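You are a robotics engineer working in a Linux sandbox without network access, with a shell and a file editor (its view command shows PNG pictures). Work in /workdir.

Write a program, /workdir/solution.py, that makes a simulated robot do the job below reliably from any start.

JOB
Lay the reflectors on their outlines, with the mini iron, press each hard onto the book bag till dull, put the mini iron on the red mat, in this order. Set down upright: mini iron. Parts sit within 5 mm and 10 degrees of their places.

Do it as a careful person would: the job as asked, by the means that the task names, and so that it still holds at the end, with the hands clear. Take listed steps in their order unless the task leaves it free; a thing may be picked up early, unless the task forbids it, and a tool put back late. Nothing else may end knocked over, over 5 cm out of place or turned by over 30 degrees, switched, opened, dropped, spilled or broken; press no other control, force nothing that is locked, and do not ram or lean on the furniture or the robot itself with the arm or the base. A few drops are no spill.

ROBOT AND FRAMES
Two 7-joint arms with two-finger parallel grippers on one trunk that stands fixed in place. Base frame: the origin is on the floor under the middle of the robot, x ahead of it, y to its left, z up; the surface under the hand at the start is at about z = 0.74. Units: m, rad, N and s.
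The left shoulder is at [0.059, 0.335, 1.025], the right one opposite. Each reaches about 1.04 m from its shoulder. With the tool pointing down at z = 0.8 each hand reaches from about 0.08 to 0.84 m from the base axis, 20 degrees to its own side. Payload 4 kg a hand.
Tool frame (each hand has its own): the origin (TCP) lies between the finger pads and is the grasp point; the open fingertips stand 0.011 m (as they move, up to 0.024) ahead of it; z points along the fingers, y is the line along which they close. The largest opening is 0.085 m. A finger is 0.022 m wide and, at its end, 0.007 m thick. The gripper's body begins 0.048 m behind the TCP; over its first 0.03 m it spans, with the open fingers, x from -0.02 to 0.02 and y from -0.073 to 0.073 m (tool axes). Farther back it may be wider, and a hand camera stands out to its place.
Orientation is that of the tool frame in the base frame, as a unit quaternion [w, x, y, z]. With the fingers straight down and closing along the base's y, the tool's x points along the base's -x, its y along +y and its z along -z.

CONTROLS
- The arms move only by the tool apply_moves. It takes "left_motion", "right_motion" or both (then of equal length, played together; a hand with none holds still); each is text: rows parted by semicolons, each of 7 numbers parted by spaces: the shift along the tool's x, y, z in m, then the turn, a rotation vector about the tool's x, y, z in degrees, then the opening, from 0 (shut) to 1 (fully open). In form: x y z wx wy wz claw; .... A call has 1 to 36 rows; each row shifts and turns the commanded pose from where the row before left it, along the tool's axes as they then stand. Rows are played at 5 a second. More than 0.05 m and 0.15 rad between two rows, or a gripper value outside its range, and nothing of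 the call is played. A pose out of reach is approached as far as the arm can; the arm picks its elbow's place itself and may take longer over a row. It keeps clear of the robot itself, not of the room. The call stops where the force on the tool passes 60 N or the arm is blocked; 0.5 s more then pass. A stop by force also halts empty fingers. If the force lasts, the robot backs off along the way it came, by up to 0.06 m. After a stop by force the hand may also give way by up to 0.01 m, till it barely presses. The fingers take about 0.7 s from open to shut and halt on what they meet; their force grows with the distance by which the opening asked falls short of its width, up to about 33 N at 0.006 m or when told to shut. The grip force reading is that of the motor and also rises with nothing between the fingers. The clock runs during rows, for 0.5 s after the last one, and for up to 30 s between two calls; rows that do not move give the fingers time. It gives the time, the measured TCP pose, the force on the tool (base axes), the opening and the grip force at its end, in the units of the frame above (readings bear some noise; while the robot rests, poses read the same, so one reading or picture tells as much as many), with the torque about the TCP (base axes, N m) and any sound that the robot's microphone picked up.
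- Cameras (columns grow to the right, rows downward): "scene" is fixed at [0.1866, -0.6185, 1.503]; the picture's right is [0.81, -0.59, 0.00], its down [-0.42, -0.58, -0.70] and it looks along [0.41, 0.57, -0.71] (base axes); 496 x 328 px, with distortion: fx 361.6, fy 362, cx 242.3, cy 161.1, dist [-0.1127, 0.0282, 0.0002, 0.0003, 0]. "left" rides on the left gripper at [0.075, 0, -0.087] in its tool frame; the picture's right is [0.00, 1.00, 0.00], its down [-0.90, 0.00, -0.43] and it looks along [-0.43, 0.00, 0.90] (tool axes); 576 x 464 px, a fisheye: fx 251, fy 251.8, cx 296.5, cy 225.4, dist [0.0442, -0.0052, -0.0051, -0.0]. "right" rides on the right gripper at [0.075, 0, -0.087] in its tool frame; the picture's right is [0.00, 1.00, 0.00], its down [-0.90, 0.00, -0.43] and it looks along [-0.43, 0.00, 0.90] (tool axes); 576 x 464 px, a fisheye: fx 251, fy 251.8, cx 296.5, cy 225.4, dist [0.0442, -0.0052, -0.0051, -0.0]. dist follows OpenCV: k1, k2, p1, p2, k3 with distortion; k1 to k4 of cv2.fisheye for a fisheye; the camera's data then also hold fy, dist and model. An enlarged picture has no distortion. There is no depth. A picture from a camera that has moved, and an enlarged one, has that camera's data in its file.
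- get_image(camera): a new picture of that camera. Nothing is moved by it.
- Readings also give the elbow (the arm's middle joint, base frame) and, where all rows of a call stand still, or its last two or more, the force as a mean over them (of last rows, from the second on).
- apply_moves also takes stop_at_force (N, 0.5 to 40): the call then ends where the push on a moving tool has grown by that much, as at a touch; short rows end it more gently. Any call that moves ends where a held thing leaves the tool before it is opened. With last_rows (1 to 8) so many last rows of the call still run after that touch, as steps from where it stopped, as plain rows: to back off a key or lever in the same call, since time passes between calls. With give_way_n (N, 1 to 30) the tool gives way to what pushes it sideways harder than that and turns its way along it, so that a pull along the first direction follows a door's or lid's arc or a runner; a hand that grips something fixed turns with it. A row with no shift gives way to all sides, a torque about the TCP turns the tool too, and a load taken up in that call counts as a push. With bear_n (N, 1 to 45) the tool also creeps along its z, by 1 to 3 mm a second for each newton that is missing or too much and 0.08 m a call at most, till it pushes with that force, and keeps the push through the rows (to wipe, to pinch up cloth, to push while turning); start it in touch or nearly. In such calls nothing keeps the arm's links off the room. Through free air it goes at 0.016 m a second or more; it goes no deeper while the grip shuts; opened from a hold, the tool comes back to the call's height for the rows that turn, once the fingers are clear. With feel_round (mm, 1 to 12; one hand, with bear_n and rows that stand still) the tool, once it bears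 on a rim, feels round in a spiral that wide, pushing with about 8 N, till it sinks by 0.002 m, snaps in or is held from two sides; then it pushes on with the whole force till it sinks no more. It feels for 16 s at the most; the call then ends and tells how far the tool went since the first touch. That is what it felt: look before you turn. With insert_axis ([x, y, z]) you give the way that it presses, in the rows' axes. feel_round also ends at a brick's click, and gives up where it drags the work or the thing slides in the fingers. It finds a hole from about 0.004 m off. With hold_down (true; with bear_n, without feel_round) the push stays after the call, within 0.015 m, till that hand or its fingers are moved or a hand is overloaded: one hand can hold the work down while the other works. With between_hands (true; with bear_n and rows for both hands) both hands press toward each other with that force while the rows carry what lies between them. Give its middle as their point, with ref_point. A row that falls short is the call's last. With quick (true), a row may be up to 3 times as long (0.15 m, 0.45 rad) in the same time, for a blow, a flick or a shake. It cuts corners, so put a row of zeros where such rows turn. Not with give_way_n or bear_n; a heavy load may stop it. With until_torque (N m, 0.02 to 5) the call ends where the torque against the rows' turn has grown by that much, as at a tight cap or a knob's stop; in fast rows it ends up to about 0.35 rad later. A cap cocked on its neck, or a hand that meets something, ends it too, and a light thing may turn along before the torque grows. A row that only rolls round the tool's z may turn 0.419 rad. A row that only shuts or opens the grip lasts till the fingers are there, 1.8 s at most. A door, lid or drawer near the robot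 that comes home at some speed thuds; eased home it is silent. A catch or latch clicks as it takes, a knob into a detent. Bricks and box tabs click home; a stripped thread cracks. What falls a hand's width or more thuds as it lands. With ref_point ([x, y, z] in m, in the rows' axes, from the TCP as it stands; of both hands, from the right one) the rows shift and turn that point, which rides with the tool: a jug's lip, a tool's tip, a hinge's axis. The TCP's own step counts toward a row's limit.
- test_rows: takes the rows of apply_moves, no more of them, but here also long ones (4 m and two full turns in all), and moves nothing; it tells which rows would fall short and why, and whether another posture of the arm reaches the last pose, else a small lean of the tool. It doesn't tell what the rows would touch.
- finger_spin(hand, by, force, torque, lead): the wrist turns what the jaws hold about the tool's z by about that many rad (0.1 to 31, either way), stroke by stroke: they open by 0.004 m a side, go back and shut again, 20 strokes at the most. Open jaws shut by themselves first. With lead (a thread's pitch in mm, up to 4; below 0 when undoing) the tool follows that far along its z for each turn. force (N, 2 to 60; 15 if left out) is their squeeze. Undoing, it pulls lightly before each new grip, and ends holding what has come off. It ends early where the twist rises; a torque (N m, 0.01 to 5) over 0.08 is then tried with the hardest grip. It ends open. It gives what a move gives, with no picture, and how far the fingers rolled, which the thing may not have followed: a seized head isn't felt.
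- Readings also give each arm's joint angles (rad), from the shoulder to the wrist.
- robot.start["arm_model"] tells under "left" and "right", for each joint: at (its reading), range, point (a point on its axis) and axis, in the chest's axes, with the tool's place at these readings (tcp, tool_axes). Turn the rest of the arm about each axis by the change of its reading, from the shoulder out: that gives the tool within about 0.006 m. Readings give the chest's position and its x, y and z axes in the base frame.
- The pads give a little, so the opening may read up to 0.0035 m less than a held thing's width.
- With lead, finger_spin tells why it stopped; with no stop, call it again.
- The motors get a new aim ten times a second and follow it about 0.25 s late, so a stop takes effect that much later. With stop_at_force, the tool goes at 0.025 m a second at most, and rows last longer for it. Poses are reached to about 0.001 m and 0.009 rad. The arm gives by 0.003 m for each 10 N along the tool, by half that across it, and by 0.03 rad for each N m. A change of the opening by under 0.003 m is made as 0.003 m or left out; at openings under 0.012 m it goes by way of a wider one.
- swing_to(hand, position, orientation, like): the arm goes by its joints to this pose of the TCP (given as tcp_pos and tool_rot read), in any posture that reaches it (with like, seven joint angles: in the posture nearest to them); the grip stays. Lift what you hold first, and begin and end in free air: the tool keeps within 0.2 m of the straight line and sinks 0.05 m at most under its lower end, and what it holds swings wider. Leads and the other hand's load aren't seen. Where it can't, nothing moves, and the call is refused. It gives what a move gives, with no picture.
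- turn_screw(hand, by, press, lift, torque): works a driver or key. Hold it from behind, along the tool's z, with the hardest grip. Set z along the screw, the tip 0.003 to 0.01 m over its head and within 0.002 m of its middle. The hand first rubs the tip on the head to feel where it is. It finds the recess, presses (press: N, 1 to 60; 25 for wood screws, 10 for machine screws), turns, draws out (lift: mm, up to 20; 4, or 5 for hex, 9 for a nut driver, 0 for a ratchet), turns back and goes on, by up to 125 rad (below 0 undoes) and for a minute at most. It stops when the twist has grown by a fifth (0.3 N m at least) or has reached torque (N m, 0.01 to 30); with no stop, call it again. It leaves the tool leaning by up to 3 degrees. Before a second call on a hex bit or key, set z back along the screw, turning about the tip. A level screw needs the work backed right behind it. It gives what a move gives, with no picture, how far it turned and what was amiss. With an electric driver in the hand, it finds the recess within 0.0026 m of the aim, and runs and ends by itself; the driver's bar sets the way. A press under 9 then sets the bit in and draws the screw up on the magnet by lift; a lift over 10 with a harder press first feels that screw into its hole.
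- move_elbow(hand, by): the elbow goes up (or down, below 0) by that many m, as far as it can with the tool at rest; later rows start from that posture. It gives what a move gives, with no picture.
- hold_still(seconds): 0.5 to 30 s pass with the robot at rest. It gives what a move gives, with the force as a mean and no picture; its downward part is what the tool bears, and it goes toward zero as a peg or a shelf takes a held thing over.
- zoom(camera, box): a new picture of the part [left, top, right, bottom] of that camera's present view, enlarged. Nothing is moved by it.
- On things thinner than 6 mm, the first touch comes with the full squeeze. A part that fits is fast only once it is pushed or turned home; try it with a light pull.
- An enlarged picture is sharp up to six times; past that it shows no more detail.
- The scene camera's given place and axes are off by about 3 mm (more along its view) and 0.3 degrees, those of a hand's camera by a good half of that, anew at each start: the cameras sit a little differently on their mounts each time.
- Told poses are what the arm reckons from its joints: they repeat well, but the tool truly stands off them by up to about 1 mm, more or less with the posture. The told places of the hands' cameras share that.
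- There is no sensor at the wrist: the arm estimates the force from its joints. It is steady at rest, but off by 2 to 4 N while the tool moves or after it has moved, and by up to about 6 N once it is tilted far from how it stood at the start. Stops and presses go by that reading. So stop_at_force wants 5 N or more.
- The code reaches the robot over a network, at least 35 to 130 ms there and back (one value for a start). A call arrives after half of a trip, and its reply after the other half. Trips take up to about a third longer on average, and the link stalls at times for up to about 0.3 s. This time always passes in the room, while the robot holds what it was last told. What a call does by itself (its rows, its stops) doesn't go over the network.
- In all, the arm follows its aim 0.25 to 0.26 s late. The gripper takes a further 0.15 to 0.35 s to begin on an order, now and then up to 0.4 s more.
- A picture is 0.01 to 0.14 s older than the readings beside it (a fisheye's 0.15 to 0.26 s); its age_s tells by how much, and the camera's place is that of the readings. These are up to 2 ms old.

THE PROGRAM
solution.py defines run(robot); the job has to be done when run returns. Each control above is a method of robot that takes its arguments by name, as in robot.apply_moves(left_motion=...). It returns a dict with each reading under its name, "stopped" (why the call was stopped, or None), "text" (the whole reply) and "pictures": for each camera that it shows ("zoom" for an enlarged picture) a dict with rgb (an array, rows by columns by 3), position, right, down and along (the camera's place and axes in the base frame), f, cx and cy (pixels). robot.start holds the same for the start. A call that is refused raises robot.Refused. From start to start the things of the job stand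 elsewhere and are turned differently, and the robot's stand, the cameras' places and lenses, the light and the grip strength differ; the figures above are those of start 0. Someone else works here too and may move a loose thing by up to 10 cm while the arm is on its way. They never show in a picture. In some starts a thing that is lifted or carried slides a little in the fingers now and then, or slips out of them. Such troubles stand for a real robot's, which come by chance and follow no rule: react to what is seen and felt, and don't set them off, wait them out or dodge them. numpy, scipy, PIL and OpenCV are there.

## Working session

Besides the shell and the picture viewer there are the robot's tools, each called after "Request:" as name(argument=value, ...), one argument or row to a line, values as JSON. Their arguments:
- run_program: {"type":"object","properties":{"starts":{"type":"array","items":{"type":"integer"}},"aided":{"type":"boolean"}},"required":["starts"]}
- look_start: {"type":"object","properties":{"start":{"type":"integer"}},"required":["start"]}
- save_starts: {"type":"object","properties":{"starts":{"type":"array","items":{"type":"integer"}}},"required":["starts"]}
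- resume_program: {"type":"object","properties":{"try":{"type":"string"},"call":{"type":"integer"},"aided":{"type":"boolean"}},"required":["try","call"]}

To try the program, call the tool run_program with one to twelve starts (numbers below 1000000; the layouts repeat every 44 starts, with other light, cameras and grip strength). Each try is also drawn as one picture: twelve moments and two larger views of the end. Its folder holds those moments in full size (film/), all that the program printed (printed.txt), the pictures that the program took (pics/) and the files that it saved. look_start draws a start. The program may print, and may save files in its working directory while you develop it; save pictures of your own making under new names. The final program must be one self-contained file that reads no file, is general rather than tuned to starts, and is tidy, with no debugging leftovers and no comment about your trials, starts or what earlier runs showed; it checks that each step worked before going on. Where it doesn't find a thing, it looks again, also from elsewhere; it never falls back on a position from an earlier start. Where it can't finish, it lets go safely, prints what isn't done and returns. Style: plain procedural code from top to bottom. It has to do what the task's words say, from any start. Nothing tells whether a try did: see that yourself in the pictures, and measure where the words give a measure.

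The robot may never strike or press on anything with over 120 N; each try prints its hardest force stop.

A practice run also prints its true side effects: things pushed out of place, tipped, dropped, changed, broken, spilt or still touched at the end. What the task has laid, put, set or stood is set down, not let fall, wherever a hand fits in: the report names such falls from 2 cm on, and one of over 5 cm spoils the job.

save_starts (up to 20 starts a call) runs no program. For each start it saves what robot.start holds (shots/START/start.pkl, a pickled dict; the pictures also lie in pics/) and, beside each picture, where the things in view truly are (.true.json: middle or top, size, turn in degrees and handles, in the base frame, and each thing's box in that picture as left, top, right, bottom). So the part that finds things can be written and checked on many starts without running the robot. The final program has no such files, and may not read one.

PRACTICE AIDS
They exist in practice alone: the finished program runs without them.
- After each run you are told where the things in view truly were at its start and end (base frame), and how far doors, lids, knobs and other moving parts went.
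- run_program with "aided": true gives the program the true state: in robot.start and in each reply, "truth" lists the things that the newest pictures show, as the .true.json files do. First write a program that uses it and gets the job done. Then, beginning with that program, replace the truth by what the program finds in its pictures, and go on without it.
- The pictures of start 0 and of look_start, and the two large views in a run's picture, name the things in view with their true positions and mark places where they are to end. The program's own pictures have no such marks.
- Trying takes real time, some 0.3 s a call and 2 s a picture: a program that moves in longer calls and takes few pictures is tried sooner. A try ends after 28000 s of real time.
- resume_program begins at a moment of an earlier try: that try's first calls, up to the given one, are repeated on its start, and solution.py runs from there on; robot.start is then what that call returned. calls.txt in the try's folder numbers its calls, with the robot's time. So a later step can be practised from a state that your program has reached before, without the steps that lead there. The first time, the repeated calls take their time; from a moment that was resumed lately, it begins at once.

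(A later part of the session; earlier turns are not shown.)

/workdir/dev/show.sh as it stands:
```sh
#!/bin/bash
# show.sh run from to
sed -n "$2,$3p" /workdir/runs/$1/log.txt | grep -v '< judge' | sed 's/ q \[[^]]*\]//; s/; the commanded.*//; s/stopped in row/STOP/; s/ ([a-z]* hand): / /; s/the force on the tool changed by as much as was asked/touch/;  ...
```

Request:
resume_program(
  try="026_start206",
  call=119,
  aided=true,
)

```text
start 206: the program ran to its end; ended at 225 s after 0 calls; force stops 0; side effects: none; picture: runs/028_start206/film.png
truly, at the start (base frame, m): book bag middle [0.654, -0.03, 0.756], turned -90.0 degrees; reflective chevron middle [0.657, 0.333, 0.757], turned -90.0 degrees; reflective chevron middle [0.657, 0.265, 0.757], turned -90.0 degrees; reflective chevron middle [0.657, 0.197, 0.757], turned -90.0 degrees; reflective dot middle [0.572, 0.31, 0.757], turned -90.0 degrees; reflective dot middle [0.572, 0.22, 0.757], turned -90.0 degrees; reflective bar middle [0.747, 0.333, 0.757], turned -90.0 degrees; reflective bar middle [0.747, 0.265, 0.757], turned -90.0 degrees; reflective bar middle [0.747, 0.197, 0.757], turned -90.0 degrees; mini iron middle [0.641, -0.32, 0.792], turned 0.0 degrees; red mat top [0.637, -0.32, 0.754], turned 0.0 degrees; mini iron slider middle [0.681, -0.32, 0.792], slid to 0.011 (shut 0.0, open 0.011); red mat middle [0.637, -0.32, 0.751], turned 0.0 degrees
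truly, at the end (base frame, m): book bag middle [0.654, -0.03, 0.756], turned -90.0 degrees; reflective chevron middle [0.667, 0.026, 0.766], turned -90.0 degrees; reflective chevron middle [0.667, -0.03, 0.766], turned -89.0 degrees; reflective chevron middle [0.666, -0.085, 0.766], turned -92.0 degrees; reflective dot middle [0.666, 0.085, 0.766], turned -30.0 degrees; reflective dot middle [0.667, -0.145, 0.766], turned -59.0 degrees; reflective bar middle [0.747, 0.333, 0.757], turned -90.0 degrees; reflective bar middle [0.587, 0.026, 0.766], turned 0.0 degrees; reflective bar middle [0.587, -0.124, 0.766], turned 180.0 degrees; mini iron middle [0.641, -0.32, 0.792], turned 0.0 degrees; red mat top [0.637, -0.32, 0.754], turned 0.0 degrees; reflector board middle [0.657, -0.03, 0.748], turned -90.0 degrees; red mat middle [0.637, -0.32, 0.751], turned 0.0 degrees; mini iron slider middle [0.681, -0.32, 0.792], slid to 0.011 (shut 0.0, open 0.011); reflector leaflet middle [0.924, -0.03, 0.873], turned -90.0 degrees
truly, parts that move: mini iron slider slides from 0 (shut) to 11 (open) mm: 11 at the start, 11 to 11 on the way, 11 at the end
stopped in row 13 (left hand): the held thing left the tool; the commanded pose is now the measured one
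time: 224.6
left_tcp_pos: [0.5861, -0.0746, 0.7995]
left_tool_rot: [-0.003, 0.71, 0.704, 0.001]
left_force: [1.3, 1.2, -0.3]
left_ft_torque: [-0.34, 0.19, -0.19]
left_opening: 0.0253
left_finger_force: 0.0
left_joint angles: [0.806, 1.101, 0.428, 0.864, -0.398, 1.246, -2.03]
left_elbow: [0.325, 0.062, 1.2129]
right_tcp_pos: [0.4188, -0.3794, 0.9807]
right_tool_rot: [0.001, 0.709, 0.705, 0.0]
right_force: [0.1, 0.4, -0.9]
right_ft_torque: [-0.12, 0.18, 0.09]
right_opening: 0.0853
right_finger_force: 0.0
right_joint angles: [-0.627, 0.253, -0.602, 1.841, 0.162, 1.094, 1.532]
right_elbow: [0.139, -0.3951, 1.4329]
left joints allow a turn about the tool's z of: [5.585, -1.222]
chest position: [0.0, 0.0, 1.0248]
chest axes: [[1.0, -0.0001, 0.0], [0.0001, 1.0, 0.0], [0.0, 0.0, 1.0]]
stopped in row 13 (left hand): the held thing left the tool; the commanded pose is now the measured one
```

Request:
resume_program(
  try="026_start206",
  call=130,
  aided=true,
)

```text
start 206: the program ran to its end; ended at 249 s after 0 calls; force stops 0; side effects: io bag is still touched; picture: runs/029_start206/film.png
truly, at the start (base frame, m): book bag middle [0.654, -0.03, 0.756], turned -90.0 degrees; reflective chevron middle [0.657, 0.333, 0.757], turned -90.0 degrees; reflective chevron middle [0.657, 0.265, 0.757], turned -90.0 degrees; reflective chevron middle [0.657, 0.197, 0.757], turned -90.0 degrees; reflective dot middle [0.572, 0.31, 0.757], turned -90.0 degrees; reflective dot middle [0.572, 0.22, 0.757], turned -90.0 degrees; reflective bar middle [0.747, 0.333, 0.757], turned -90.0 degrees; reflective bar middle [0.747, 0.265, 0.757], turned -90.0 degrees; reflective bar middle [0.747, 0.197, 0.757], turned -90.0 degrees; mini iron middle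 [0.641, -0.32, 0.792], turned 0.0 degrees; red mat top [0.637, -0.32, 0.754], turned 0.0 degrees; mini iron slider middle [0.681, -0.32, 0.792], slid to 0.011 (shut 0.0, open 0.011); red mat middle [0.637, -0.32, 0.751], turned 0.0 degrees
truly, at the end (base frame, m): book bag middle [0.654, -0.03, 0.756], turned -90.0 degrees; reflective chevron middle [0.667, 0.026, 0.766], turned -90.0 degrees; reflective chevron middle [0.667, -0.03, 0.766], turned -89.0 degrees; reflective chevron middle [0.666, -0.085, 0.766], turned -92.0 degrees; reflective dot middle [0.666, 0.085, 0.766], turned -30.0 degrees; reflective dot middle [0.667, -0.145, 0.766], turned -59.0 degrees; reflective bar middle [0.747, 0.333, 0.757], turned -90.0 degrees; reflective bar middle [0.587, -0.053, 0.767], turned 0.0 degrees; reflective bar middle [0.587, -0.124, 0.766], turned 180.0 degrees; mini iron middle [0.641, -0.32, 0.792], turned 0.0 degrees; red mat top [0.637, -0.32, 0.754], turned 0.0 degrees; reflector board middle [0.657, -0.03, 0.748], turned -90.0 degrees; red mat middle [0.637, -0.32, 0.751], turned 0.0 degrees; mini iron slider middle [0.681, -0.32, 0.792], slid to 0.011 (shut 0.0, open 0.011); reflector leaflet middle [0.924, -0.03, 0.873], turned -90.0 degrees
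truly, parts that move: mini iron slider slides from 0 (shut) to 11 (open) mm: 11 at the start, 11 to 11 on the way, 11 at the end
stopped in row 11 (left hand): the held thing left the tool; the commanded pose is now the measured one
time: 248.5
left_tcp_pos: [0.5886, 0.0492, 0.7889]
left_tool_rot: [-0.002, -0.706, 0.708, -0.002]
left_force: [0.6, -0.1, 0.0]
left_mean force: [-2.26, 0.86, 7.93]
left_ft_torque: [-0.06, 0.0, -0.26]
left_opening: 0.0248
left_finger_force: 0.1
left_joint angles: [0.389, 0.946, -0.192, 1.229, 0.182, 0.981, 0.97]
left_elbow: [0.377, 0.206, 1.2721]
right_tcp_pos: [0.4189, -0.3795, 0.9806]
right_tool_rot: [0.0, 0.709, 0.705, 0.0]
right_force: [-0.3, 0.7, -1.5]
right_mean force: [-0.06, 0.39, -1.38]
right_ft_torque: [-0.03, -0.02, -0.03]
right_opening: 0.0853
right_finger_force: 0.0
right_joint angles: [-0.627, 0.255, -0.602, 1.84, 0.162, 1.094, 1.532]
right_elbow: [0.139, -0.395, 1.4332]
left joints allow a turn about the tool's z of: [2.443, -4.712]
chest position: [0.0, 0.0, 1.0248]
chest axes: [[1.0, 0.0, 0.0], [0.0, 1.0, 0.0], [0.0, 0.0, 1.0]]
stopped in row 11 (left hand): the held thing left the tool; the commanded pose is now the measured one
```

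```bash
cd /workdir/runs; python - <<'E'
for r in ('026_start206','026_start204'):
    L=[l.split() for l in open(r+'/calls.txt')]
    t=0;out=[]
    for n,tt,_,name in L:
        d=float(tt)-t;t=float(tt)
        out.append(f"{n}:{d:.1f}" if name=='apply_moves' else f"[{n}:{name[0]}]\n")
    print(r);print(' '.join(out))
E
```

```text
026_start206
[1:s]
 [2:s]
 [3:g]
 4:5.6 [5:z]
 6:2.2 [7:z]
 8:6.4 9:4.6 [10:z]
 11:5.1 12:1.3 [13:z]
 14:1.4 15:2.3 16:2.3 17:1.8 18:2.0 19:3.2 20:1.1 [21:z]
 22:1.6 23:1.7 24:2.6 25:1.2 26:1.3 [27:z]
 28:3.2 29:1.3 [30:z]
 31:1.4 32:2.3 33:3.2 34:2.0 35:3.2 36:1.1 [37:z]
 38:1.6 39:1.6 40:2.4 41:1.2 42:1.3 [43:z]
 44:2.9 45:1.4 [46:z]
 47:1.3 48:2.4 49:2.2 50:1.9 51:1.9 52:3.4 53:1.2 [54:z]
 55:1.4 56:1.7 57:2.6 58:1.1 59:1.4 [60:z]
 61:3.0 62:1.4 [63:z]
 64:1.2 65:2.3 66:2.3 67:1.8 68:2.0 69:4.8 70:1.7 [71:z]
 72:1.4 73:1.6 74:2.5 75:1.1 76:1.4 [77:z]
 78:4.7 79:1.4 [80:z]
 81:1.2 82:2.4 83:1.9 84:1.8 85:2.0 86:4.6 87:1.6 [88:z]
 89:1.6 90:1.8 91:2.1 92:1.2 93:1.4 [94:z]
 95:2.9 96:1.3 [97:z]
 98:1.4 99:2.4 100:3.9 101:2.0 102:4.8 103:3.6 [104:z]
 105:1.5 106:1.8 107:2.4 108:1.2 109:1.9 [110:z]
 111:5.5 112:1.4 [113:z]
 114:1.4 115:2.3 116:4.4 117:2.0 118:4.8 119:3.2 120:2.4 121:1.2 122:1.3 123:4.2 [124:z]
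 125:5.5 126:1.4 [127:z]
 128:1.3 129:2.0 130:3.2 131:1.4 132:1.5 133:1.2 [134:z]
 135:1.7 136:1.5 137:2.6 138:1.2 139:1.8 140:4.4 [141:z]
 142:4.2 143:1.3 [144:z]
 145:1.3 146:2.3 147:4.1 148:2.0 149:7.0 150:1.7 [151:z]
 152:1.4 153:1.8 154:2.5 155:1.2 156:1.4 [157:z]
 158:4.3 [159:z]
 [160:g]
 161:5.8 162:4.7 [163:z]
 164:1.3 [165:z]
 166:2.1 [167:z]
 168:1.2 169:2.6 170:1.4 171:1.9 172:2.0 173:1.4 174:2.3 175:0.7 176:1.2 177:2.0 [178:z]
 179:1.4 180:3.6 181:7.7 182:1.5 183:1.2 184:1.2 185:1.6 [186:z]
 187:1.5 188:3.6 189:7.8 190:1.5 191:1.2 192:1.2 193:1.6 [194:z]
 195:1.4 196:3.5 197:7.8 198:2.2 199:1.3 200:1.2 201:1.6 [202:z]
 203:2.1 204:3.7 205:7.8 206:2.1 207:1.4 208:1.9 209:2.1 [210:z]
 211:1.5 212:3.5 213:7.8 214:2.2 215:1.1 216:2.0 217:3.4 [218:z]
 219:1.5 220:3.3 221:7.8 222:1.4 223:1.2 224:1.1 225:1.9 [226:z]
 227:1.5 228:3.8 229:7.7 230:1.4 231:1.0 232:1.2 233:1.8 [234:z]
 235:1.5 236:3.1 237:1.1 238:1.4 239:1.4 240:1.8 241:7.8 242:1.4 243:0.9 244:1.2 245:4.6 246:1.2 247:1.8 248:5.8 [249:z]
 250:2.0 [251:z]
 252:1.3 253:3.4 254:2.2 255:1.6 256:5.8 257:1.8 [258:z]
 259:1.3 [260:z]
 261:4.7
026_start204
[1:s]
 [2:s]
 [3:g]
 4:5.7 [5:z]
 6:2.2 [7:z]
 8:6.5 9:4.6 [10:z]
 11:5.0 12:1.5 [13:z]
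 14:1.4 15:2.4 16:2.5 17:2.0 18:2.2 19:3.3 20:1.2 [21:z]
 22:1.4 23:1.8 24:2.6 25:1.2 26:1.4 [27:z]
 28:3.2 29:1.4 [30:z]
 31:1.4 32:2.5 33:1.6 34:2.2 35:2.0 36:3.2 37:1.4 [38:z]
 39:1.6 40:1.7 41:2.5 42:1.2 43:1.4 [44:z]
 45:3.0 46:1.4 [47:z]
 48:1.5 49:2.4 50:3.4 51:2.0 52:3.5 53:1.2 [54:z]
 55:1.6 56:1.7 57:2.7 58:1.2 59:1.6 [60:z]
 61:3.1 62:1.4 [63:z]
 64:1.4 65:2.2 66:3.4 67:2.0 68:4.8 69:1.8 [70:z]
 71:1.6 72:1.8 73:2.6 74:1.3 75:1.4 [76:z]
 77:4.9 78:1.4 [79:z]
 80:1.3 81:2.2 82:4.1 83:2.1 84:4.6 85:1.9 [86:z]
 87:1.6 88:1.8 89:2.4 90:1.3 91:1.4 [92:z]
 93:2.8 94:1.5 [95:z]
 96:1.4 97:2.3 98:4.4 99:2.1 100:4.8 101:3.4 [102:z]
 103:1.4 104:1.9 105:2.4 106:1.2 107:1.4 [108:z]
 109:5.6 110:1.4 [111:z]
 112:1.4 113:2.3 114:3.8 115:2.0 116:4.8 117:3.7 [118:z]
 119:1.4 120:1.9 121:2.4 122:1.2 123:1.5 [124:z]
 125:6.2 126:1.4 [127:z]
 128:1.4 129:2.4 130:4.0 131:2.0 132:4.8 133:3.5 [134:z]
 135:1.6 136:1.8 137:2.4 138:1.2 139:2.0 [140:z]
 141:4.3 [142:z]
 [143:g]
 144:5.8 145:4.7 [146:z]
 147:1.3 [148:z]
 149:2.2 [150:z]
 151:1.3 152:2.7 153:1.4 154:2.1 155:1.8 156:1.5 157:2.3 158:1.0 159:1.2 160:2.1 [161:z]
 162:1.4 163:4.0 164:7.8 165:1.5 166:1.0 167:1.2 168:1.7 [169:z]
 170:1.5 171:3.6 172:7.8 173:1.4 174:1.3 175:1.2 176:1.7 [177:z]
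 178:1.5 179:3.6 180:7.8 181:2.2 182:1.4 183:1.9 184:1.7 [185:z]
 186:1.5 187:3.5 188:7.8 189:2.2 190:1.2 191:2.0 192:2.1 [193:z]
 194:1.5 195:3.6 196:7.8 197:2.2 198:1.9 199:1.3 200:3.4 [201:z]
 202:1.5 203:3.7 204:7.8 205:1.6 206:1.2 207:1.2 208:1.9 [209:z]
 210:1.5 211:3.6 212:7.8 213:1.4 214:1.2 215:1.2 216:1.9 [217:z]
 218:1.5 219:3.5 220:7.8 221:1.4 222:1.1 223:1.2 224:4.6 225:1.2 226:2.1 227:5.8 [228:z]
 229:2.1 [230:z]
 231:1.4 232:3.4 233:2.3 234:1.6 235:5.8 236:1.8 [237:z]
 238:1.2 [239:z]
 240:4.7
```

Request:
resume_program(
  try="026_start206",
  call=240,
  aided=false,
)

```text
start 206: the program ran to its end; ended at 477 s after 0 calls; force stops 0; side effects: mini iron is still touched; picture: runs/030_start206/film.png
truly, at the start (base frame, m): book bag middle [0.654, -0.03, 0.756], turned -90.0 degrees; reflective chevron middle [0.657, 0.333, 0.757], turned -90.0 degrees; reflective chevron middle [0.657, 0.265, 0.757], turned -90.0 degrees; reflective chevron middle [0.657, 0.197, 0.757], turned -90.0 degrees; reflective dot middle [0.572, 0.31, 0.757], turned -90.0 degrees; reflective dot middle [0.572, 0.22, 0.757], turned -90.0 degrees; reflective bar middle [0.747, 0.333, 0.757], turned -90.0 degrees; reflective bar middle [0.747, 0.265, 0.757], turned -90.0 degrees; reflective bar middle [0.747, 0.197, 0.757], turned -90.0 degrees; mini iron middle [0.641, -0.32, 0.792], turned 0.0 degrees; red mat top [0.637, -0.32, 0.754], turned 0.0 degrees; mini iron slider middle [0.681, -0.32, 0.792], slid to 0.011 (shut 0.0, open 0.011); red mat middle [0.637, -0.32, 0.751], turned 0.0 degrees
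truly, at the end (base frame, m): book bag middle [0.656, -0.028, 0.756], turned -90.0 degrees; reflective chevron middle [0.669, 0.027, 0.766], turned -90.0 degrees; reflective chevron middle [0.669, -0.029, 0.766], turned -89.0 degrees; reflective chevron middle [0.668, -0.083, 0.766], turned -92.0 degrees; reflective dot middle [0.668, 0.087, 0.766], turned -30.0 degrees; reflective dot middle [0.669, -0.144, 0.766], turned -59.0 degrees; reflective bar middle [0.589, -0.036, 0.769], turned 0.0 degrees; reflective bar middle [0.588, -0.052, 0.767], turned 0.0 degrees; reflective bar middle [0.589, -0.123, 0.766], turned 180.0 degrees; mini iron middle [0.591, -0.11, 0.808], turned 90.0 degrees; red mat top [0.638, -0.32, 0.754], turned 0.0 degrees; mini iron slider middle [0.591, -0.07, 0.81], slid to 0.011 (shut 0.0, open 0.011); reflector board middle [0.657, -0.03, 0.748], turned -90.0 degrees; red mat middle [0.638, -0.32, 0.751], turned 0.0 degrees; reflector leaflet middle [0.924, -0.03, 0.873], turned -90.0 degrees
truly, parts that move: mini iron slider slides from 0 (shut) to 11 (open) mm: 11 at the start, 11 to 11 on the way, 11 at the end
None
time: 476.6
left_tcp_pos: [0.4201, 0.3752, 0.9796]
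left_tool_rot: [-0.002, -0.706, 0.708, -0.002]
left_force: [1.2, 0.3, 2.1]
left_mean force: [1.13, 0.3, 2.09]
left_ft_torque: [0.03, 0.1, -0.26]
left_opening: 0.0853
left_finger_force: 0.1
left_joint angles: [-0.251, 0.211, -0.143, 1.85, 0.028, 1.084, 1.672]
left_elbow: [0.143, 0.357, 1.4361]
right_tcp_pos: [0.5906, -0.1295, 0.8266]
right_tool_rot: [-0.094, 0.702, 0.699, 0.095]
right_force: [0.3, -0.5, 3.1]
right_mean force: [0.02, -0.14, 2.07]
right_ft_torque: [0.08, 0.01, 0.0]
right_opening: 0.0275
right_finger_force: 17.9
right_joint angles: [-0.101, 0.876, -0.585, 1.447, 0.243, 0.843, 1.127]
right_elbow: [0.379, -0.369, 1.2972]
right joints allow a turn about the tool's z of: [5.061, -2.443]
chest position: [0.0, 0.0, 1.0248]
chest axes: [[1.0, 0.0, 0.0], [0.0, 1.0, 0.0], [0.0, 0.0, 1.0]]
```

```bash
cd /workdir/runs; grep -l -i -E "passed 60|force on the tool passed|60 N" */log.txt | wc -l; grep -h -i -E "60 N|passed" */log.txt | sed 's/ q \[[^]]*\]//' | cut -c1-260 | tail -40; ls 026_start206/pics | tail -44 | grep png | tr '\n' ' '
```

```text
5
    # 74 t=146.8 apply left [0.6676, -0.0238, 0.7881] o 0.0487 F [-1.6, -1.8, 2.4] {'stop_at_force': 6} stopped in row 6 (left hand): the force on the tool passed its limit at 60 N (the readings are from after the 
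    # 49 t=103.4 apply left [0.6076, 0.102, 0.7881] o 0.0488 F [-0.6, -0.8, 4.3] {'bear_n': 8} stopped in row 2 (left hand): the force on the tool passed its limit at 60 N (the readings are from after the 
    # 333 t=674.6 apply right [0.6116, -0.0406, 0.7913] o 0.0107 F [-1.5, 1.7, 4.1] {'bear_n': 8} stopped in row 11 (right hand): the force on the tool passed its limit at 60 N (the readings are from after th
    # 417 t=868.2 apply right [0.6229, -0.0917, 0.7909] o 0.0208 F [-1.5, 1.0, 5.8] {'bear_n': 8} stopped in row 11 (right hand): the force on the tool passed its limit at 60 N (the readings are from after th
    # 429 t=891.7 apply right [0.6248, -0.0963, 0.7913] o 0.018 F [-2.1, -0.6, 3.3] {'bear_n': 8} stopped in row 11 (right hand): the force on the tool passed its limit at 60 N (the readings are from after th
    # 500 t=1046.9 apply right [0.636, -0.0996, 0.7912] o 0.0208 F [-2.6, 1.1, 2.8] {'bear_n': 8} stopped in row 11 (right hand): the force on the tool passed its limit at 60 N (the readings are from after th
    # 303 t=633.3 apply left [0.5414, 0.0967, 0.7909] o 0.0305 F [0.4, -0.2, 2.0] {'bear_n': 8} stopped in row 10 (left hand): the force on the tool passed its limit at 60 N (the readings are from after the
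    # 294 t=561.7 apply left [0.5386, -0.0033, 0.7914] o 0.0209 F [-0.6, -0.8, 5.7] {'stop_at_force': 6} stopped in row 7 (left hand): the force on the tool passed its limit at 60 N (the readings are from after the 
    # 183 t=371.6 apply left [0.6154, -0.0215, 0.7893] o 0.0423 F [0.1, 0.7, 3.6] {'stop_at_force': 6} stopped in row 5 (left hand): the force on the tool passed its limit at 60 N (the readings are from after the 
165_zoom.png 173_zoom.png 177_zoom.png 185_zoom.png 191_zoom.png 193_zoom.png 194_scene.png 197_zoom.png 199_zoom.png 201_zoom.png 213_zoom.png 222_zoom.png 231_zoom.png 240_zoom.png 249_zoom.png 258_zoom.png 267_zoom.png 275_zoom.png 292_zoom.png 294_zoom.png 301_zoom.png 303_zoom.png 
```

```bash
cd /workdir/runs/026_start206; python -c "
from PIL import Image
ims=[Image.open(f'pics/{n}_zoom.png').convert('RGB').resize((480,480)) for n in ('249','258','267','275','292','294')]
W=Image.new('RGB',(1440,960))
for i,m in enumerate(ims): W.paste(m,((i%3)*480,(i//3)*480))
W.save('/workdir/dev/m206b.png')"; cd ..; grep -c "> grip_handle" */log.txt | grep -v ":[01]$" | tr '\n' ' '; grep -h "passed its limit" */log.txt | sed 's/.*passed its limit//' | cut -c1-20 | sort | uniq -c
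```

```text
016_start12/log.txt:2 019_start57/log.txt:2 019_start62/log.txt:2 021_start57/log.txt:2 021_start63/log.txt:2 021_start64/log.txt:3 021_start65/log.txt:3 021_start66/log.txt:3 022_start57/log.txt:5 022_start63/log.txt:5 022_start67/log.txt:6 022_start68/log.txt:4 022_start69/log.txt:5 022_start70/log.txt:5 023_start72/log.txt:3 024_start78/log.txt:2 024_start79/log.txt:2 024_start81/log.txt:2 025_start83/log.txt:2 025_start85/log.txt:2 025_start87/log.txt:2 027_start206/log.txt:2       9  at 60 N (the readin
```

View /workdir/dev/m206b.png

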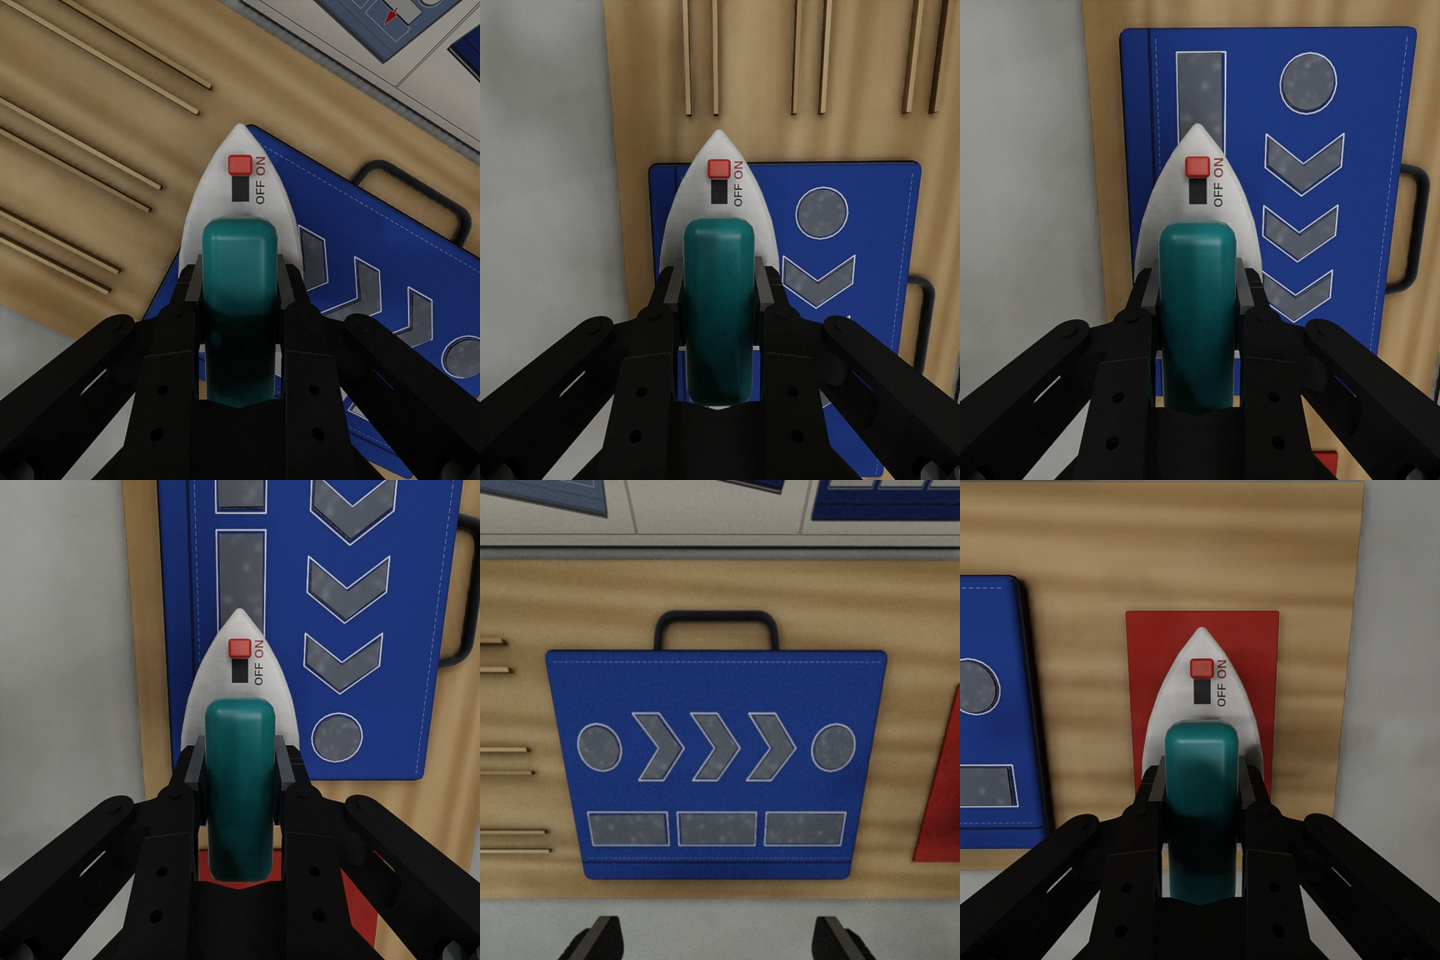

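```bash
cd /workdir/runs; for f in $(grep -l "passed its limit" */log.txt); do r=${f%/log.txt}; for n in $(grep -n "passed its limit" $f | cut -d: -f1 | head -2); do echo "== $r:$n"; ../dev/show.sh $r $((n-7)) $((n+1)) 210; done; done
```

```text
== 023_start72:170
 # 71 t=143.4 left [0.6687, 0.0037, 0.8051] o 0.056 F [-1.2, -1.1, -1.8] 
 # 72 zoom pic 17 bring
 < check_hold None <chevron [ 0.668 -0.0054 0.7888] 269.3 m0.00>[0.0091 0.0006 0.0163]([0.669, -0.004, 0.786], -90.0, 0)
 < follow_bag True <bag [ 0.6373 -0.0325 0.7685] 90.0 oooooooo>[([0.654, -0.03, 0.756], -90.0, 0)]
 # 73 t=145.1 left [0.6669, -0.0226, 0.8021] o 0.056 F [-0.8, 0.0, -2.4] 
 < bring True 
 > let_go [, left, 0.7685]
 # 74 t=146.8 left [0.6676, -0.0238, 0.7881] o 0.0487 F [-1.6, -1.8, 2.4] {'stop_at_force': 6} STOP 6 the force on the tool passed its limit at 60 N (the readings are from after the 
 # 75 t=149.7 left [0.6674, -0.0236, 0.7881] o 0.0676 F [-1.2, -1.1, -1.7] 
== 024_start80:104
 # 43 t=94.0 left [0.6061, 0.115, 0.8807] o 0.0705 F [0.5, -0.7, 0.8] 
 # 44 t=95.4 left [0.6061, 0.114, 0.8208] o 0.0705 F [0.5, -0.3, 0.8] 
 # 45 zoom pic 9 pick_up
 < find_again <chevron [0.6063 0.0933 0.7709] 270.2 m1.00> <chevron [0.606 0.0935 0.7709] 269.9 m1.00>([0.606, 0.094, 0.766], -90.0, 0)
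 # 46 t=97.0 left [0.6065, 0.1035, 0.8031] o 0.0705 F [-0.8, 0.2, 0.8] 
 # 47 t=99.3 left [0.6069, 0.1035, 0.781] o 0.0705 F [0.0, -0.7, 2.0] {'stop_at_force': 6} STOP 8 touch
 # 48 t=102.0 left [0.6066, 0.1031, 0.7841] o 0.058 F [0.3, -0.3, 2.1] {'bear_n': 8} STOP 8 the held thing left the tool
 # 49 t=103.4 left [0.6076, 0.102, 0.7881] o 0.0488 F [-0.6, -0.8, 4.3] {'bear_n': 8} STOP 2 the force on the tool passed its limit at 60 N (the readings are from after the 
 # 50 t=104.4 left [0.6081, 0.102, 0.7878] o 0.0493 F [-0.7, -0.6, 6.9] {'bear_n': 8} 
== 024_start80:728
 > pick_up [, right, <chevron [ 0.608 -0.0345 0.7732] 271.5 m1.00>, 0, [90, 0.0064, 0.028, 30]]
 # 328 t=665.1 right [0.5979, -0.0411, 0.8795] o 0.042 F [-1.7, 0.9, 0.9] 
 # 329 t=666.5 right [0.5983, -0.0413, 0.8276] o 0.0425 F [-0.7, -0.1, -1.1] 
 # 330 zoom pic 57 pick_up
 < find_again <chevron [ 0.6089 -0.035 0.7732] 272.1 m0.96> <chevron [ 0.608 -0.0345 0.7732] 271.5 m1.00>([0.61, -0.035, 0.766], -88.0, 0)
 # 331 t=668.1 right [0.6098, -0.0416, 0.8092] o 0.042 F [-0.5, -1.8, 1.8] 
 # 332 t=670.5 right [0.6097, -0.041, 0.7865] o 0.0425 F [-1.7, 1.1, 2.5] {'stop_at_force': 6} STOP 8 touch
 # 333 t=674.6 right [0.6116, -0.0406, 0.7913] o 0.0107 F [-1.5, 1.7, 4.1] {'bear_n': 8} STOP 11 the force on the tool passed its limit at 60 N (the readings are from after th
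 # 334 t=676.6 right [0.6118, -0.0419, 0.791] o 0.0208 F [-2.3, 1.0, 4.9] {'bear_n': 8} 
== 025_start80:671
 > pick_up [, left, <dot [0.5406 0.0981 0.7711] 89.8 m1.00>, 0, [180, 0, 0.038, 0]]
 # 298 t=624.2 left [0.5397, 0.1088, 0.8801] o 0.0525 F [1.0, 0.2, 1.9] 
 # 299 t=625.6 left [0.5407, 0.1084, 0.8247] o 0.0525 F [0.5, 0.7, 1.2] 
 # 300 zoom pic 52 pick_up
 < find_again <dot [0.5403 0.0976 0.7711] 89.8 m1.00> <dot [0.5406 0.0981 0.7711] 89.8 m1.00>([0.54, 0.098, 0.766], -30.0, 0)
 # 301 t=627.0 left [0.5406, 0.0972, 0.8063] o 0.0525 F [0.0, 0.7, 1.5] 
 # 302 t=629.2 left [0.5405, 0.0971, 0.7854] o 0.0525 F [0.5, 0.6, 3.0] {'stop_at_force': 6} STOP 8 touch
 # 303 t=633.3 left [0.5414, 0.0967, 0.7909] o 0.0305 F [0.4, -0.2, 2.0] {'bear_n': 8} STOP 10 the force on the tool passed its limit at 60 N (the readings are from after the
 # 304 t=635.1 left [0.544, 0.0959, 0.7901] o 0.0315 F [0.7, 0.6, 7.7] {'bear_n': 8} 
== 025_start84:636
 # 291 t=558.1 left [0.5396, 0.0229, 0.8069] o 0.032 F [-1.2, -0.3, 0.5] 
 # 292 zoom pic 52 bring
 < check_hold None <bar [ 0.54 -0.0049 0.7889] 90.5 m0.00>[ 0.0278 -0.0004 0.018 ]([0.54, -0.004, 0.785], 0.0, 0)
 < follow_bag True <bag [ 0.589 -0.0302 0.7684] 89.9 lolllooo>[([0.605, -0.03, 0.756], -90.0, 0)]
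 # 293 t=559.7 left [0.5383, -0.0028, 0.8065] o 0.032 F [1.0, -0.5, 0.9] 
 < bring True 
 > let_go [, left, 0.7684]
 # 294 t=561.7 left [0.5386, -0.0033, 0.7914] o 0.0209 F [-0.6, -0.8, 5.7] {'stop_at_force': 6} STOP 7 the force on the tool passed its limit at 60 N (the readings are from after the 
 # 295 t=564.2 left [0.5387, -0.0032, 0.7914] o 0.0439 F [0.4, -0.4, 0.7] 
== 025_start86:402
 # 180 t=368.1 left [0.616, 0.0021, 0.8006] o 0.0559 F [1.6, 1.3, 0.9] 
 # 181 zoom pic 31 bring
 < check_hold None <chevron [ 0.6152 -0.0073 0.7837] 269.2 m0.00>[0.0093 0.0007 0.017 ]([0.616, -0.007, 0.782], -90.0, 0)
 < follow_bag True <bag [ 0.5867 -0.0298 0.7664] 90.0 oolooooo>[([0.604, -0.03, 0.756], -90.0, 0)]
 # 182 t=369.9 left [0.6159, -0.0211, 0.8005] o 0.0559 F [0.5, 1.4, 1.2] 
 < bring True 
 > let_go [, left, 0.7664]
 # 183 t=371.6 left [0.6154, -0.0215, 0.7893] o 0.0423 F [0.1, 0.7, 3.6] {'stop_at_force': 6} STOP 5 the force on the tool passed its limit at 60 N (the readings are from after the 
 # 184 t=373.2 left [0.6156, -0.0215, 0.7885] o 0.0683 F [1.0, 1.8, 1.3] 
```

```bash
cd /workdir/runs; n=$(grep -n "> grip_handle" 027_start206/log.txt | tail -1 | cut -d: -f1); ../dev/show.sh 027_start206 $((n-12)) $((n+12)) 200; grep -n "left the tool" 027_start206/log.txt | sed 's/ q \[[^]]*\]//' | cut -c1-200
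```

```text
 # 165 t=312.0 right [0.5865, -0.1742, 0.9577] o 0.0853 F [0.5, 0.8, -0.4] 
 # 166 zoom pic 33 look_down
 < find_iron < [ 0.6396 -0.2201 0.7546] -0.1 m0.00> [([0.661, -0.225, 0.787], 0.0, 0)]
 # 167 t=313.5 right [0.5805, -0.2204, 0.9561] o 0.0853 F [0.4, 0.5, -0.5] 
 # 168 zoom pic 34 look_down
 < find_iron < [ 0.6381 -0.2242 0.7483] 360.5 m0.00> [([0.661, -0.225, 0.787], 0.0, 0)]
 < plan_iron [right, 15, 0] 
 # 169 t=315.7 right [0.6411, -0.224, 0.8762] o 0.0605 F [0.6, -0.7, 0.5] 
 # 170 zoom pic 35 grasp_iron
 < find_iron < [ 0.6403 -0.2242 0.7475] 360.6 m0.00> [([0.661, -0.225, 0.787], 0.0, 0)]
 # 171 t=317.0 right [0.6437, -0.2242, 0.8653] o 0.0605 F [0.4, -0.7, 0.5] 
 # 172 t=319.6 right [0.6436, -0.2237, 0.8208] o 0.0605 F [0.0, 0.4, 0.1] {'stop_at_force': 10} 
 > grip_handle [, right, 0.8055]
 # 173 t=321.0 right [0.6436, -0.2238, 0.8208] o 0.0425 F [0.0, 0.5, 0.1] 
 # 174 t=322.9 right [0.6435, -0.224, 0.805] o 0.0425 F [-0.3, -0.9, -0.6] {'stop_at_force': 6} STOP 7 touch
 # 175 t=324.7 right [0.6437, -0.224, 0.8065] o 0.0275 F [-1.1, -1.4, 3.9] 
 < grip_handle None 
 # 176 t=326.1 right [0.6433, -0.2241, 0.8522] o 0.0275 F [-0.1, 0.0, -3.7] 
< grasp_iron None 
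# 177 t=327.0 right [0.6433, -0.2241, 0.8789] o 0.0275 F [-0.1, -0.9, -4.8] 
# 178 t=328.4 right [0.6201, -0.2389, 0.8779] o 0.0275 F [0.8, 0.1, -3.8] 
# 179 t=329.6 right [0.6205, -0.2382, 0.8584] o 0.0275 F [0.2, 0.8, -3.5] 
# 180 t=331.4 right [0.6197, -0.319, 0.8589] o 0.0275 F [0.7, 1.2, -5.9] 
# 181 t=337.2 left [0.577, -0.0288, 0.9727] o 0.0853 F [-0.4, 0.4, 0.1] 
# 182 zoom pic 36 look_down
36:    # 16 t=39.3 apply left [0.6592, 0.2104, 0.7696] o 0.06 F [-0.5, 0.2, 0.8] {'bear_n': 8} stopped in row 5 (left hand): the held thing left the tool; the commanded pose is now the measured one
66:    # 33 t=67.2 apply left [0.6598, 0.2766, 0.768] o 0.06 F [0.2, 0.9, 0.8] {'bear_n': 8} stopped in row 5 (left hand): the held thing left the tool; the commanded pose is now the measured one
96:    # 50 t=93.7 apply left [0.6579, 0.3464, 0.7667] o 0.0648 F [-0.8, 0.2, 2.3] {'bear_n': 8} stopped in row 4 (left hand): the held thing left the tool; the commanded pose is now the measured one
126:    # 67 t=121.2 apply left [0.5746, 0.2225, 0.774] o 0.038 F [1.2, 0.9, 0.6] {'bear_n': 8} stopped in row 8 (left hand): the held thing left the tool; the commanded pose is now the measured one
305:  # 162 t=305.9 apply right [0.6485, -0.1732, 0.8773] o 0.0185 F [-0.9, -0.6, 0.7]  stopped in row 4 (right hand): the held thing left the tool; the commanded pose is now the measured one
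```

```bash
cd /workdir; cat > solution.py <<'E'
def run(robot):
    s = robot.start
    print(s.get("stopped"), s["time"], s["left_tcp_pos"], s["left_opening"], s["right_tcp_pos"], s["right_opening"])
E
```

```text
(no output)
```

Request:
resume_program(
  try="026_start206",
  call=83,
)

```text
start 206: the program ran to its end; ended at 150 s after 0 calls; force stops 0; side effects: none; picture: runs/031_start206/film.png
truly, at the start (base frame, m): book bag middle [0.654, -0.03, 0.756], turned -90.0 degrees; reflective chevron middle [0.657, 0.333, 0.757], turned -90.0 degrees; reflective chevron middle [0.657, 0.265, 0.757], turned -90.0 degrees; reflective chevron middle [0.657, 0.197, 0.757], turned -90.0 degrees; reflective dot middle [0.572, 0.31, 0.757], turned -90.0 degrees; reflective dot middle [0.572, 0.22, 0.757], turned -90.0 degrees; reflective bar middle [0.747, 0.333, 0.757], turned -90.0 degrees; reflective bar middle [0.747, 0.265, 0.757], turned -90.0 degrees; reflective bar middle [0.747, 0.197, 0.757], turned -90.0 degrees; mini iron middle [0.641, -0.32, 0.792], turned 0.0 degrees; red mat top [0.637, -0.32, 0.754], turned 0.0 degrees; mini iron slider middle [0.681, -0.32, 0.792], slid to 0.011 (shut 0.0, open 0.011); red mat middle [0.637, -0.32, 0.751], turned 0.0 degrees
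truly, at the end (base frame, m): book bag middle [0.654, -0.03, 0.756], turned -90.0 degrees; reflective chevron middle [0.667, 0.026, 0.766], turned -90.0 degrees; reflective chevron middle [0.667, -0.03, 0.766], turned -89.0 degrees; reflective chevron middle [0.666, -0.085, 0.766], turned -92.0 degrees; reflective dot middle [0.572, 0.31, 0.757], turned -90.0 degrees; reflective dot middle [0.667, -0.145, 0.766], turned -59.0 degrees; reflective bar middle [0.747, 0.333, 0.757], turned -90.0 degrees; reflective bar middle [0.747, 0.265, 0.757], turned -90.0 degrees; reflective bar middle [0.747, 0.197, 0.757], turned -90.0 degrees; mini iron middle [0.641, -0.32, 0.792], turned 0.0 degrees; red mat top [0.637, -0.32, 0.754], turned 0.0 degrees; red mat middle [0.637, -0.32, 0.751], turned 0.0 degrees; mini iron slider middle [0.681, -0.32, 0.792], slid to 0.011 (shut 0.0, open 0.011); reflector board middle [0.657, -0.03, 0.748], turned -90.0 degrees
truly, parts that move: mini iron slider slides from 0 (shut) to 11 (open) mm: 11 at the start, 11 to 11 on the way, 11 at the end
stopped in row 5 (left hand): the held thing left the tool; the commanded pose is now the measured one 149.8 [0.5737, 0.3115, 0.7712] 0.042 [0.4189, -0.3795, 0.9806] 0.0853
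```

Request:
resume_program(
  try="023_start72",
  call=74,
)

```text
start 72: the program ran to its end; ended at 147 s after 0 calls; force stops 1, the hardest at 60 N; side effects: io chevron2 is still touched; picture: runs/032_start72/film.png
truly, at the start (base frame, m): book bag middle [0.654, -0.03, 0.756], turned -90.0 degrees; reflective chevron middle [0.657, 0.333, 0.757], turned -90.0 degrees; reflective chevron middle [0.657, 0.265, 0.757], turned -90.0 degrees; reflective chevron middle [0.657, 0.197, 0.757], turned -90.0 degrees; reflective dot middle [0.572, 0.31, 0.757], turned -90.0 degrees; reflective dot middle [0.572, 0.22, 0.757], turned -90.0 degrees; reflective bar middle [0.747, 0.333, 0.757], turned -90.0 degrees; reflective bar middle [0.747, 0.265, 0.757], turned -90.0 degrees; reflective bar middle [0.747, 0.197, 0.757], turned -90.0 degrees; mini iron middle [0.641, -0.32, 0.792], turned 0.0 degrees; red mat top [0.637, -0.32, 0.754], turned 0.0 degrees; mini iron slider middle [0.681, -0.32, 0.792], slid to 0.011 (shut 0.0, open 0.011); reflector board middle [0.657, -0.03, 0.748], turned -90.0 degrees; red mat middle [0.637, -0.32, 0.751], turned 0.0 degrees
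truly, at the end (base frame, m): book bag middle [0.654, -0.03, 0.756], turned -90.0 degrees; reflective chevron middle [0.657, 0.333, 0.757], turned -90.0 degrees; reflective chevron middle [0.657, 0.265, 0.757], turned -90.0 degrees; reflective chevron middle [0.674, -0.03, 0.766], turned -90.0 degrees; reflective dot middle [0.572, 0.31, 0.757], turned -90.0 degrees; reflective dot middle [0.572, 0.22, 0.757], turned -90.0 degrees; reflective bar middle [0.747, 0.333, 0.757], turned -90.0 degrees; reflective bar middle [0.747, 0.265, 0.757], turned -90.0 degrees; reflective bar middle [0.747, 0.197, 0.757], turned -90.0 degrees; mini iron middle [0.641, -0.32, 0.792], turned 0.0 degrees; red mat top [0.637, -0.32, 0.754], turned 0.0 degrees; reflector board middle [0.657, -0.03, 0.748], turned -90.0 degrees; reflector leaflet middle [0.924, -0.03, 0.873], turned -90.0 degrees; mini iron slider middle [0.681, -0.32, 0.792], slid to 0.011 (shut 0.0, open 0.011); red mat middle [0.637, -0.32, 0.751], turned 0.0 degrees
truly, parts that move: mini iron slider slides from 0 (shut) to 11 (open) mm: 11 at the start, 11 to 11 on the way, 11 at the end
stopped in row 6 (left hand): the force on the tool passed its limit at 60 N (the readings are from after the stop); the commanded pose is now the measured one 146.8 [0.6675, -0.0235, 0.7881] 0.0487 [0.4189, -0.3795, 0.9801] 0.0853
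```

```bash
cd /workdir/dev; cat ev4.py; cat inj1.py; python ev4.py 023 024 025 2>&1 | tail -40
```

```text
import re,glob,os,sys,collections
T=collections.defaultdict(lambda:[0,0]); S=collections.defaultdict(lambda:[0,0])
for d in sorted(sum([glob.glob(f'/workdir/runs/{p}_start*') for p in sys.argv[1:]],[])):
    f=d+'/log.txt'
    if not os.path.exists(f): continue
    cur=None
    for l in open(f):
        m=re.search(r'> pick_up \[, (\w+), <(\w+) \[([^]]*)\].*>, (-?\d+), \[(.*)\]\]',l)
        if m: cur=[m.group(2),m.group(5).split(', ')[2],int(m.group(4)),None]
        m=re.search(r'< find_again <.*\(\[([^]]*)\], [-\d.]+, (\d+)\)',l)
        if m and cur:
            z=float(m.group(1).split(',')[2]); tilt=int(m.group(2))
            cur[3]='tilted' if tilt>2 else 'bag' if z>0.763 else 'rails' if z>0.754 else 'board' if z>0.745 else 'table'
        m=re.search(r'< pick_up (\w+)',l)
        if m and cur and cur[3]:
            k=(cur[0],cur[1],cur[3],'lean' if abs(cur[2])>5 else 'straight'); T[k][0]+=m.group(1)=='True'; T[k][1]+=1
            if cur[3]=='bag' and cur[1]=='0.056': S[d[-11:]][0]+=m.group(1)=='True'; S[d[-11:]][1]+=1
for k in sorted(T): print(k,T[k])
print(dict(S))

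# ---- fault injection: reflectors dropped in the carry, or set down somewhere else
RNG = [None]; COUNT = {'drop': 0, 'moved': 0}
_play = play
def play(robot, hand, rows, **opt):
    stack = [f.name for f in traceback.extract_stack()]
    if hand in held and holding(hand) and 'carry' in stack and 'misplace' not in stack and held[hand]['kind'] != 'iron' and len(rows) > 4 and COUNT['drop'] < 4 and RNG[0].random() < 0.3:
        k = RNG[0].integers(0, len(rows) - 2); COUNT['drop'] += 1
        if k: _play(robot, hand, rows[:k])
        log('TROUBLE drop', brief(in_hand(hand)))
        _play(robot, hand, still([held[hand]['width'] + 0.008] * 4))
        _play(robot, hand, still([grip[hand]] * 3))
        return False
    return _play(robot, hand, rows, **opt)
_bring = bring
def misplace(robot, hand):
    t = in_hand(hand)
    for _ in range(100):
        to = t['at'] + RNG[0].uniform(0.04, 0.1) * unit(RNG[0].uniform(0, 360)); h = attitude(hand)[0] + RNG[0].uniform(-40, 40)
        if all(apart(to, o['at']) > 0.075 for o in other_reflectors()) and to[0] < bag['at'][0] + 0.13 and abs(to[1] - bag['at'][1]) > 0.19 and reaches(hand, to + 0.02 * UP, h, held[hand]['lean']): break
    else: return False
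    log('TROUBLE moved', t['kind'], to); COUNT['moved'] += 1
    carry(robot, hand, at_height(to, bag['at'][2]), h, LOW)
    return True
def bring(robot, hand, outline, turn):
    if COUNT['moved'] < 2 and RNG[0].random() < 0.3 and misplace(robot, hand): return False
    return _bring(robot, hand, outline, turn)
_run2 = run
def run(robot):
    RNG[0] = np.random.default_rng(int(robot.start['pictures']['scene']['rgb'].sum()))
    _run2(robot)
('bar', '0.032', 'bag', 'straight') [9, 11]
('bar', '0.032', 'board', 'straight') [1, 1]
('bar', '0.032', 'rails', 'straight') [49, 49]
('bar', '0.032', 'tilted', 'straight') [6, 18]
('bar', '0.08', 'bag', 'straight') [1, 1]
('bar', '0.08', 'board', 'straight') [4, 4]
('bar', '0.08', 'rails', 'straight') [14, 14]
('bar', '0.08', 'tilted', 'straight') [1, 4]
('chevron', '0.028', 'bag', 'straight') [1, 18]
('chevron', '0.028', 'board', 'straight') [0, 4]
('chevron', '0.028', 'tilted', 'lean') [0, 1]
('chevron', '0.028', 'tilted', 'straight') [2, 9]
('chevron', '0.056', 'bag', 'straight') [34, 52]
('chevron', '0.056', 'board', 'straight') [5, 11]
('chevron', '0.056', 'rails', 'lean') [4, 4]
('chevron', '0.056', 'rails', 'straight') [77, 80]
('chevron', '0.056', 'table', 'straight') [2, 2]
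('chevron', '0.056', 'tilted', 'lean') [1, 2]
('chevron', '0.056', 'tilted', 'straight') [6, 26]
('dot', '0.038', 'bag', 'straight') [18, 19]
('dot', '0.038', 'board', 'straight') [5, 6]
('dot', '0.038', 'rails', 'lean') [3, 3]
('dot', '0.038', 'rails', 'straight') [38, 38]
('dot', '0.038', 'tilted', 'straight') [4, 7]
{'023_start71': [1, 1], '023_start72': [2, 2], '023_start73': [3, 5], '023_start74': [1, 1], '024_start77': [1, 1], '024_start78': [1, 1], '024_start79': [5, 5], '024_start80': [3, 13], '024_start81': [3, 3], '025_start59': [1, 3], '025_start80': [5, 6], '025_start83': [2, 2], '025_start84': [1, 2], '025_start85': [2, 3], '025_start86': [2, 2], '025_start87': [1, 2]}
```

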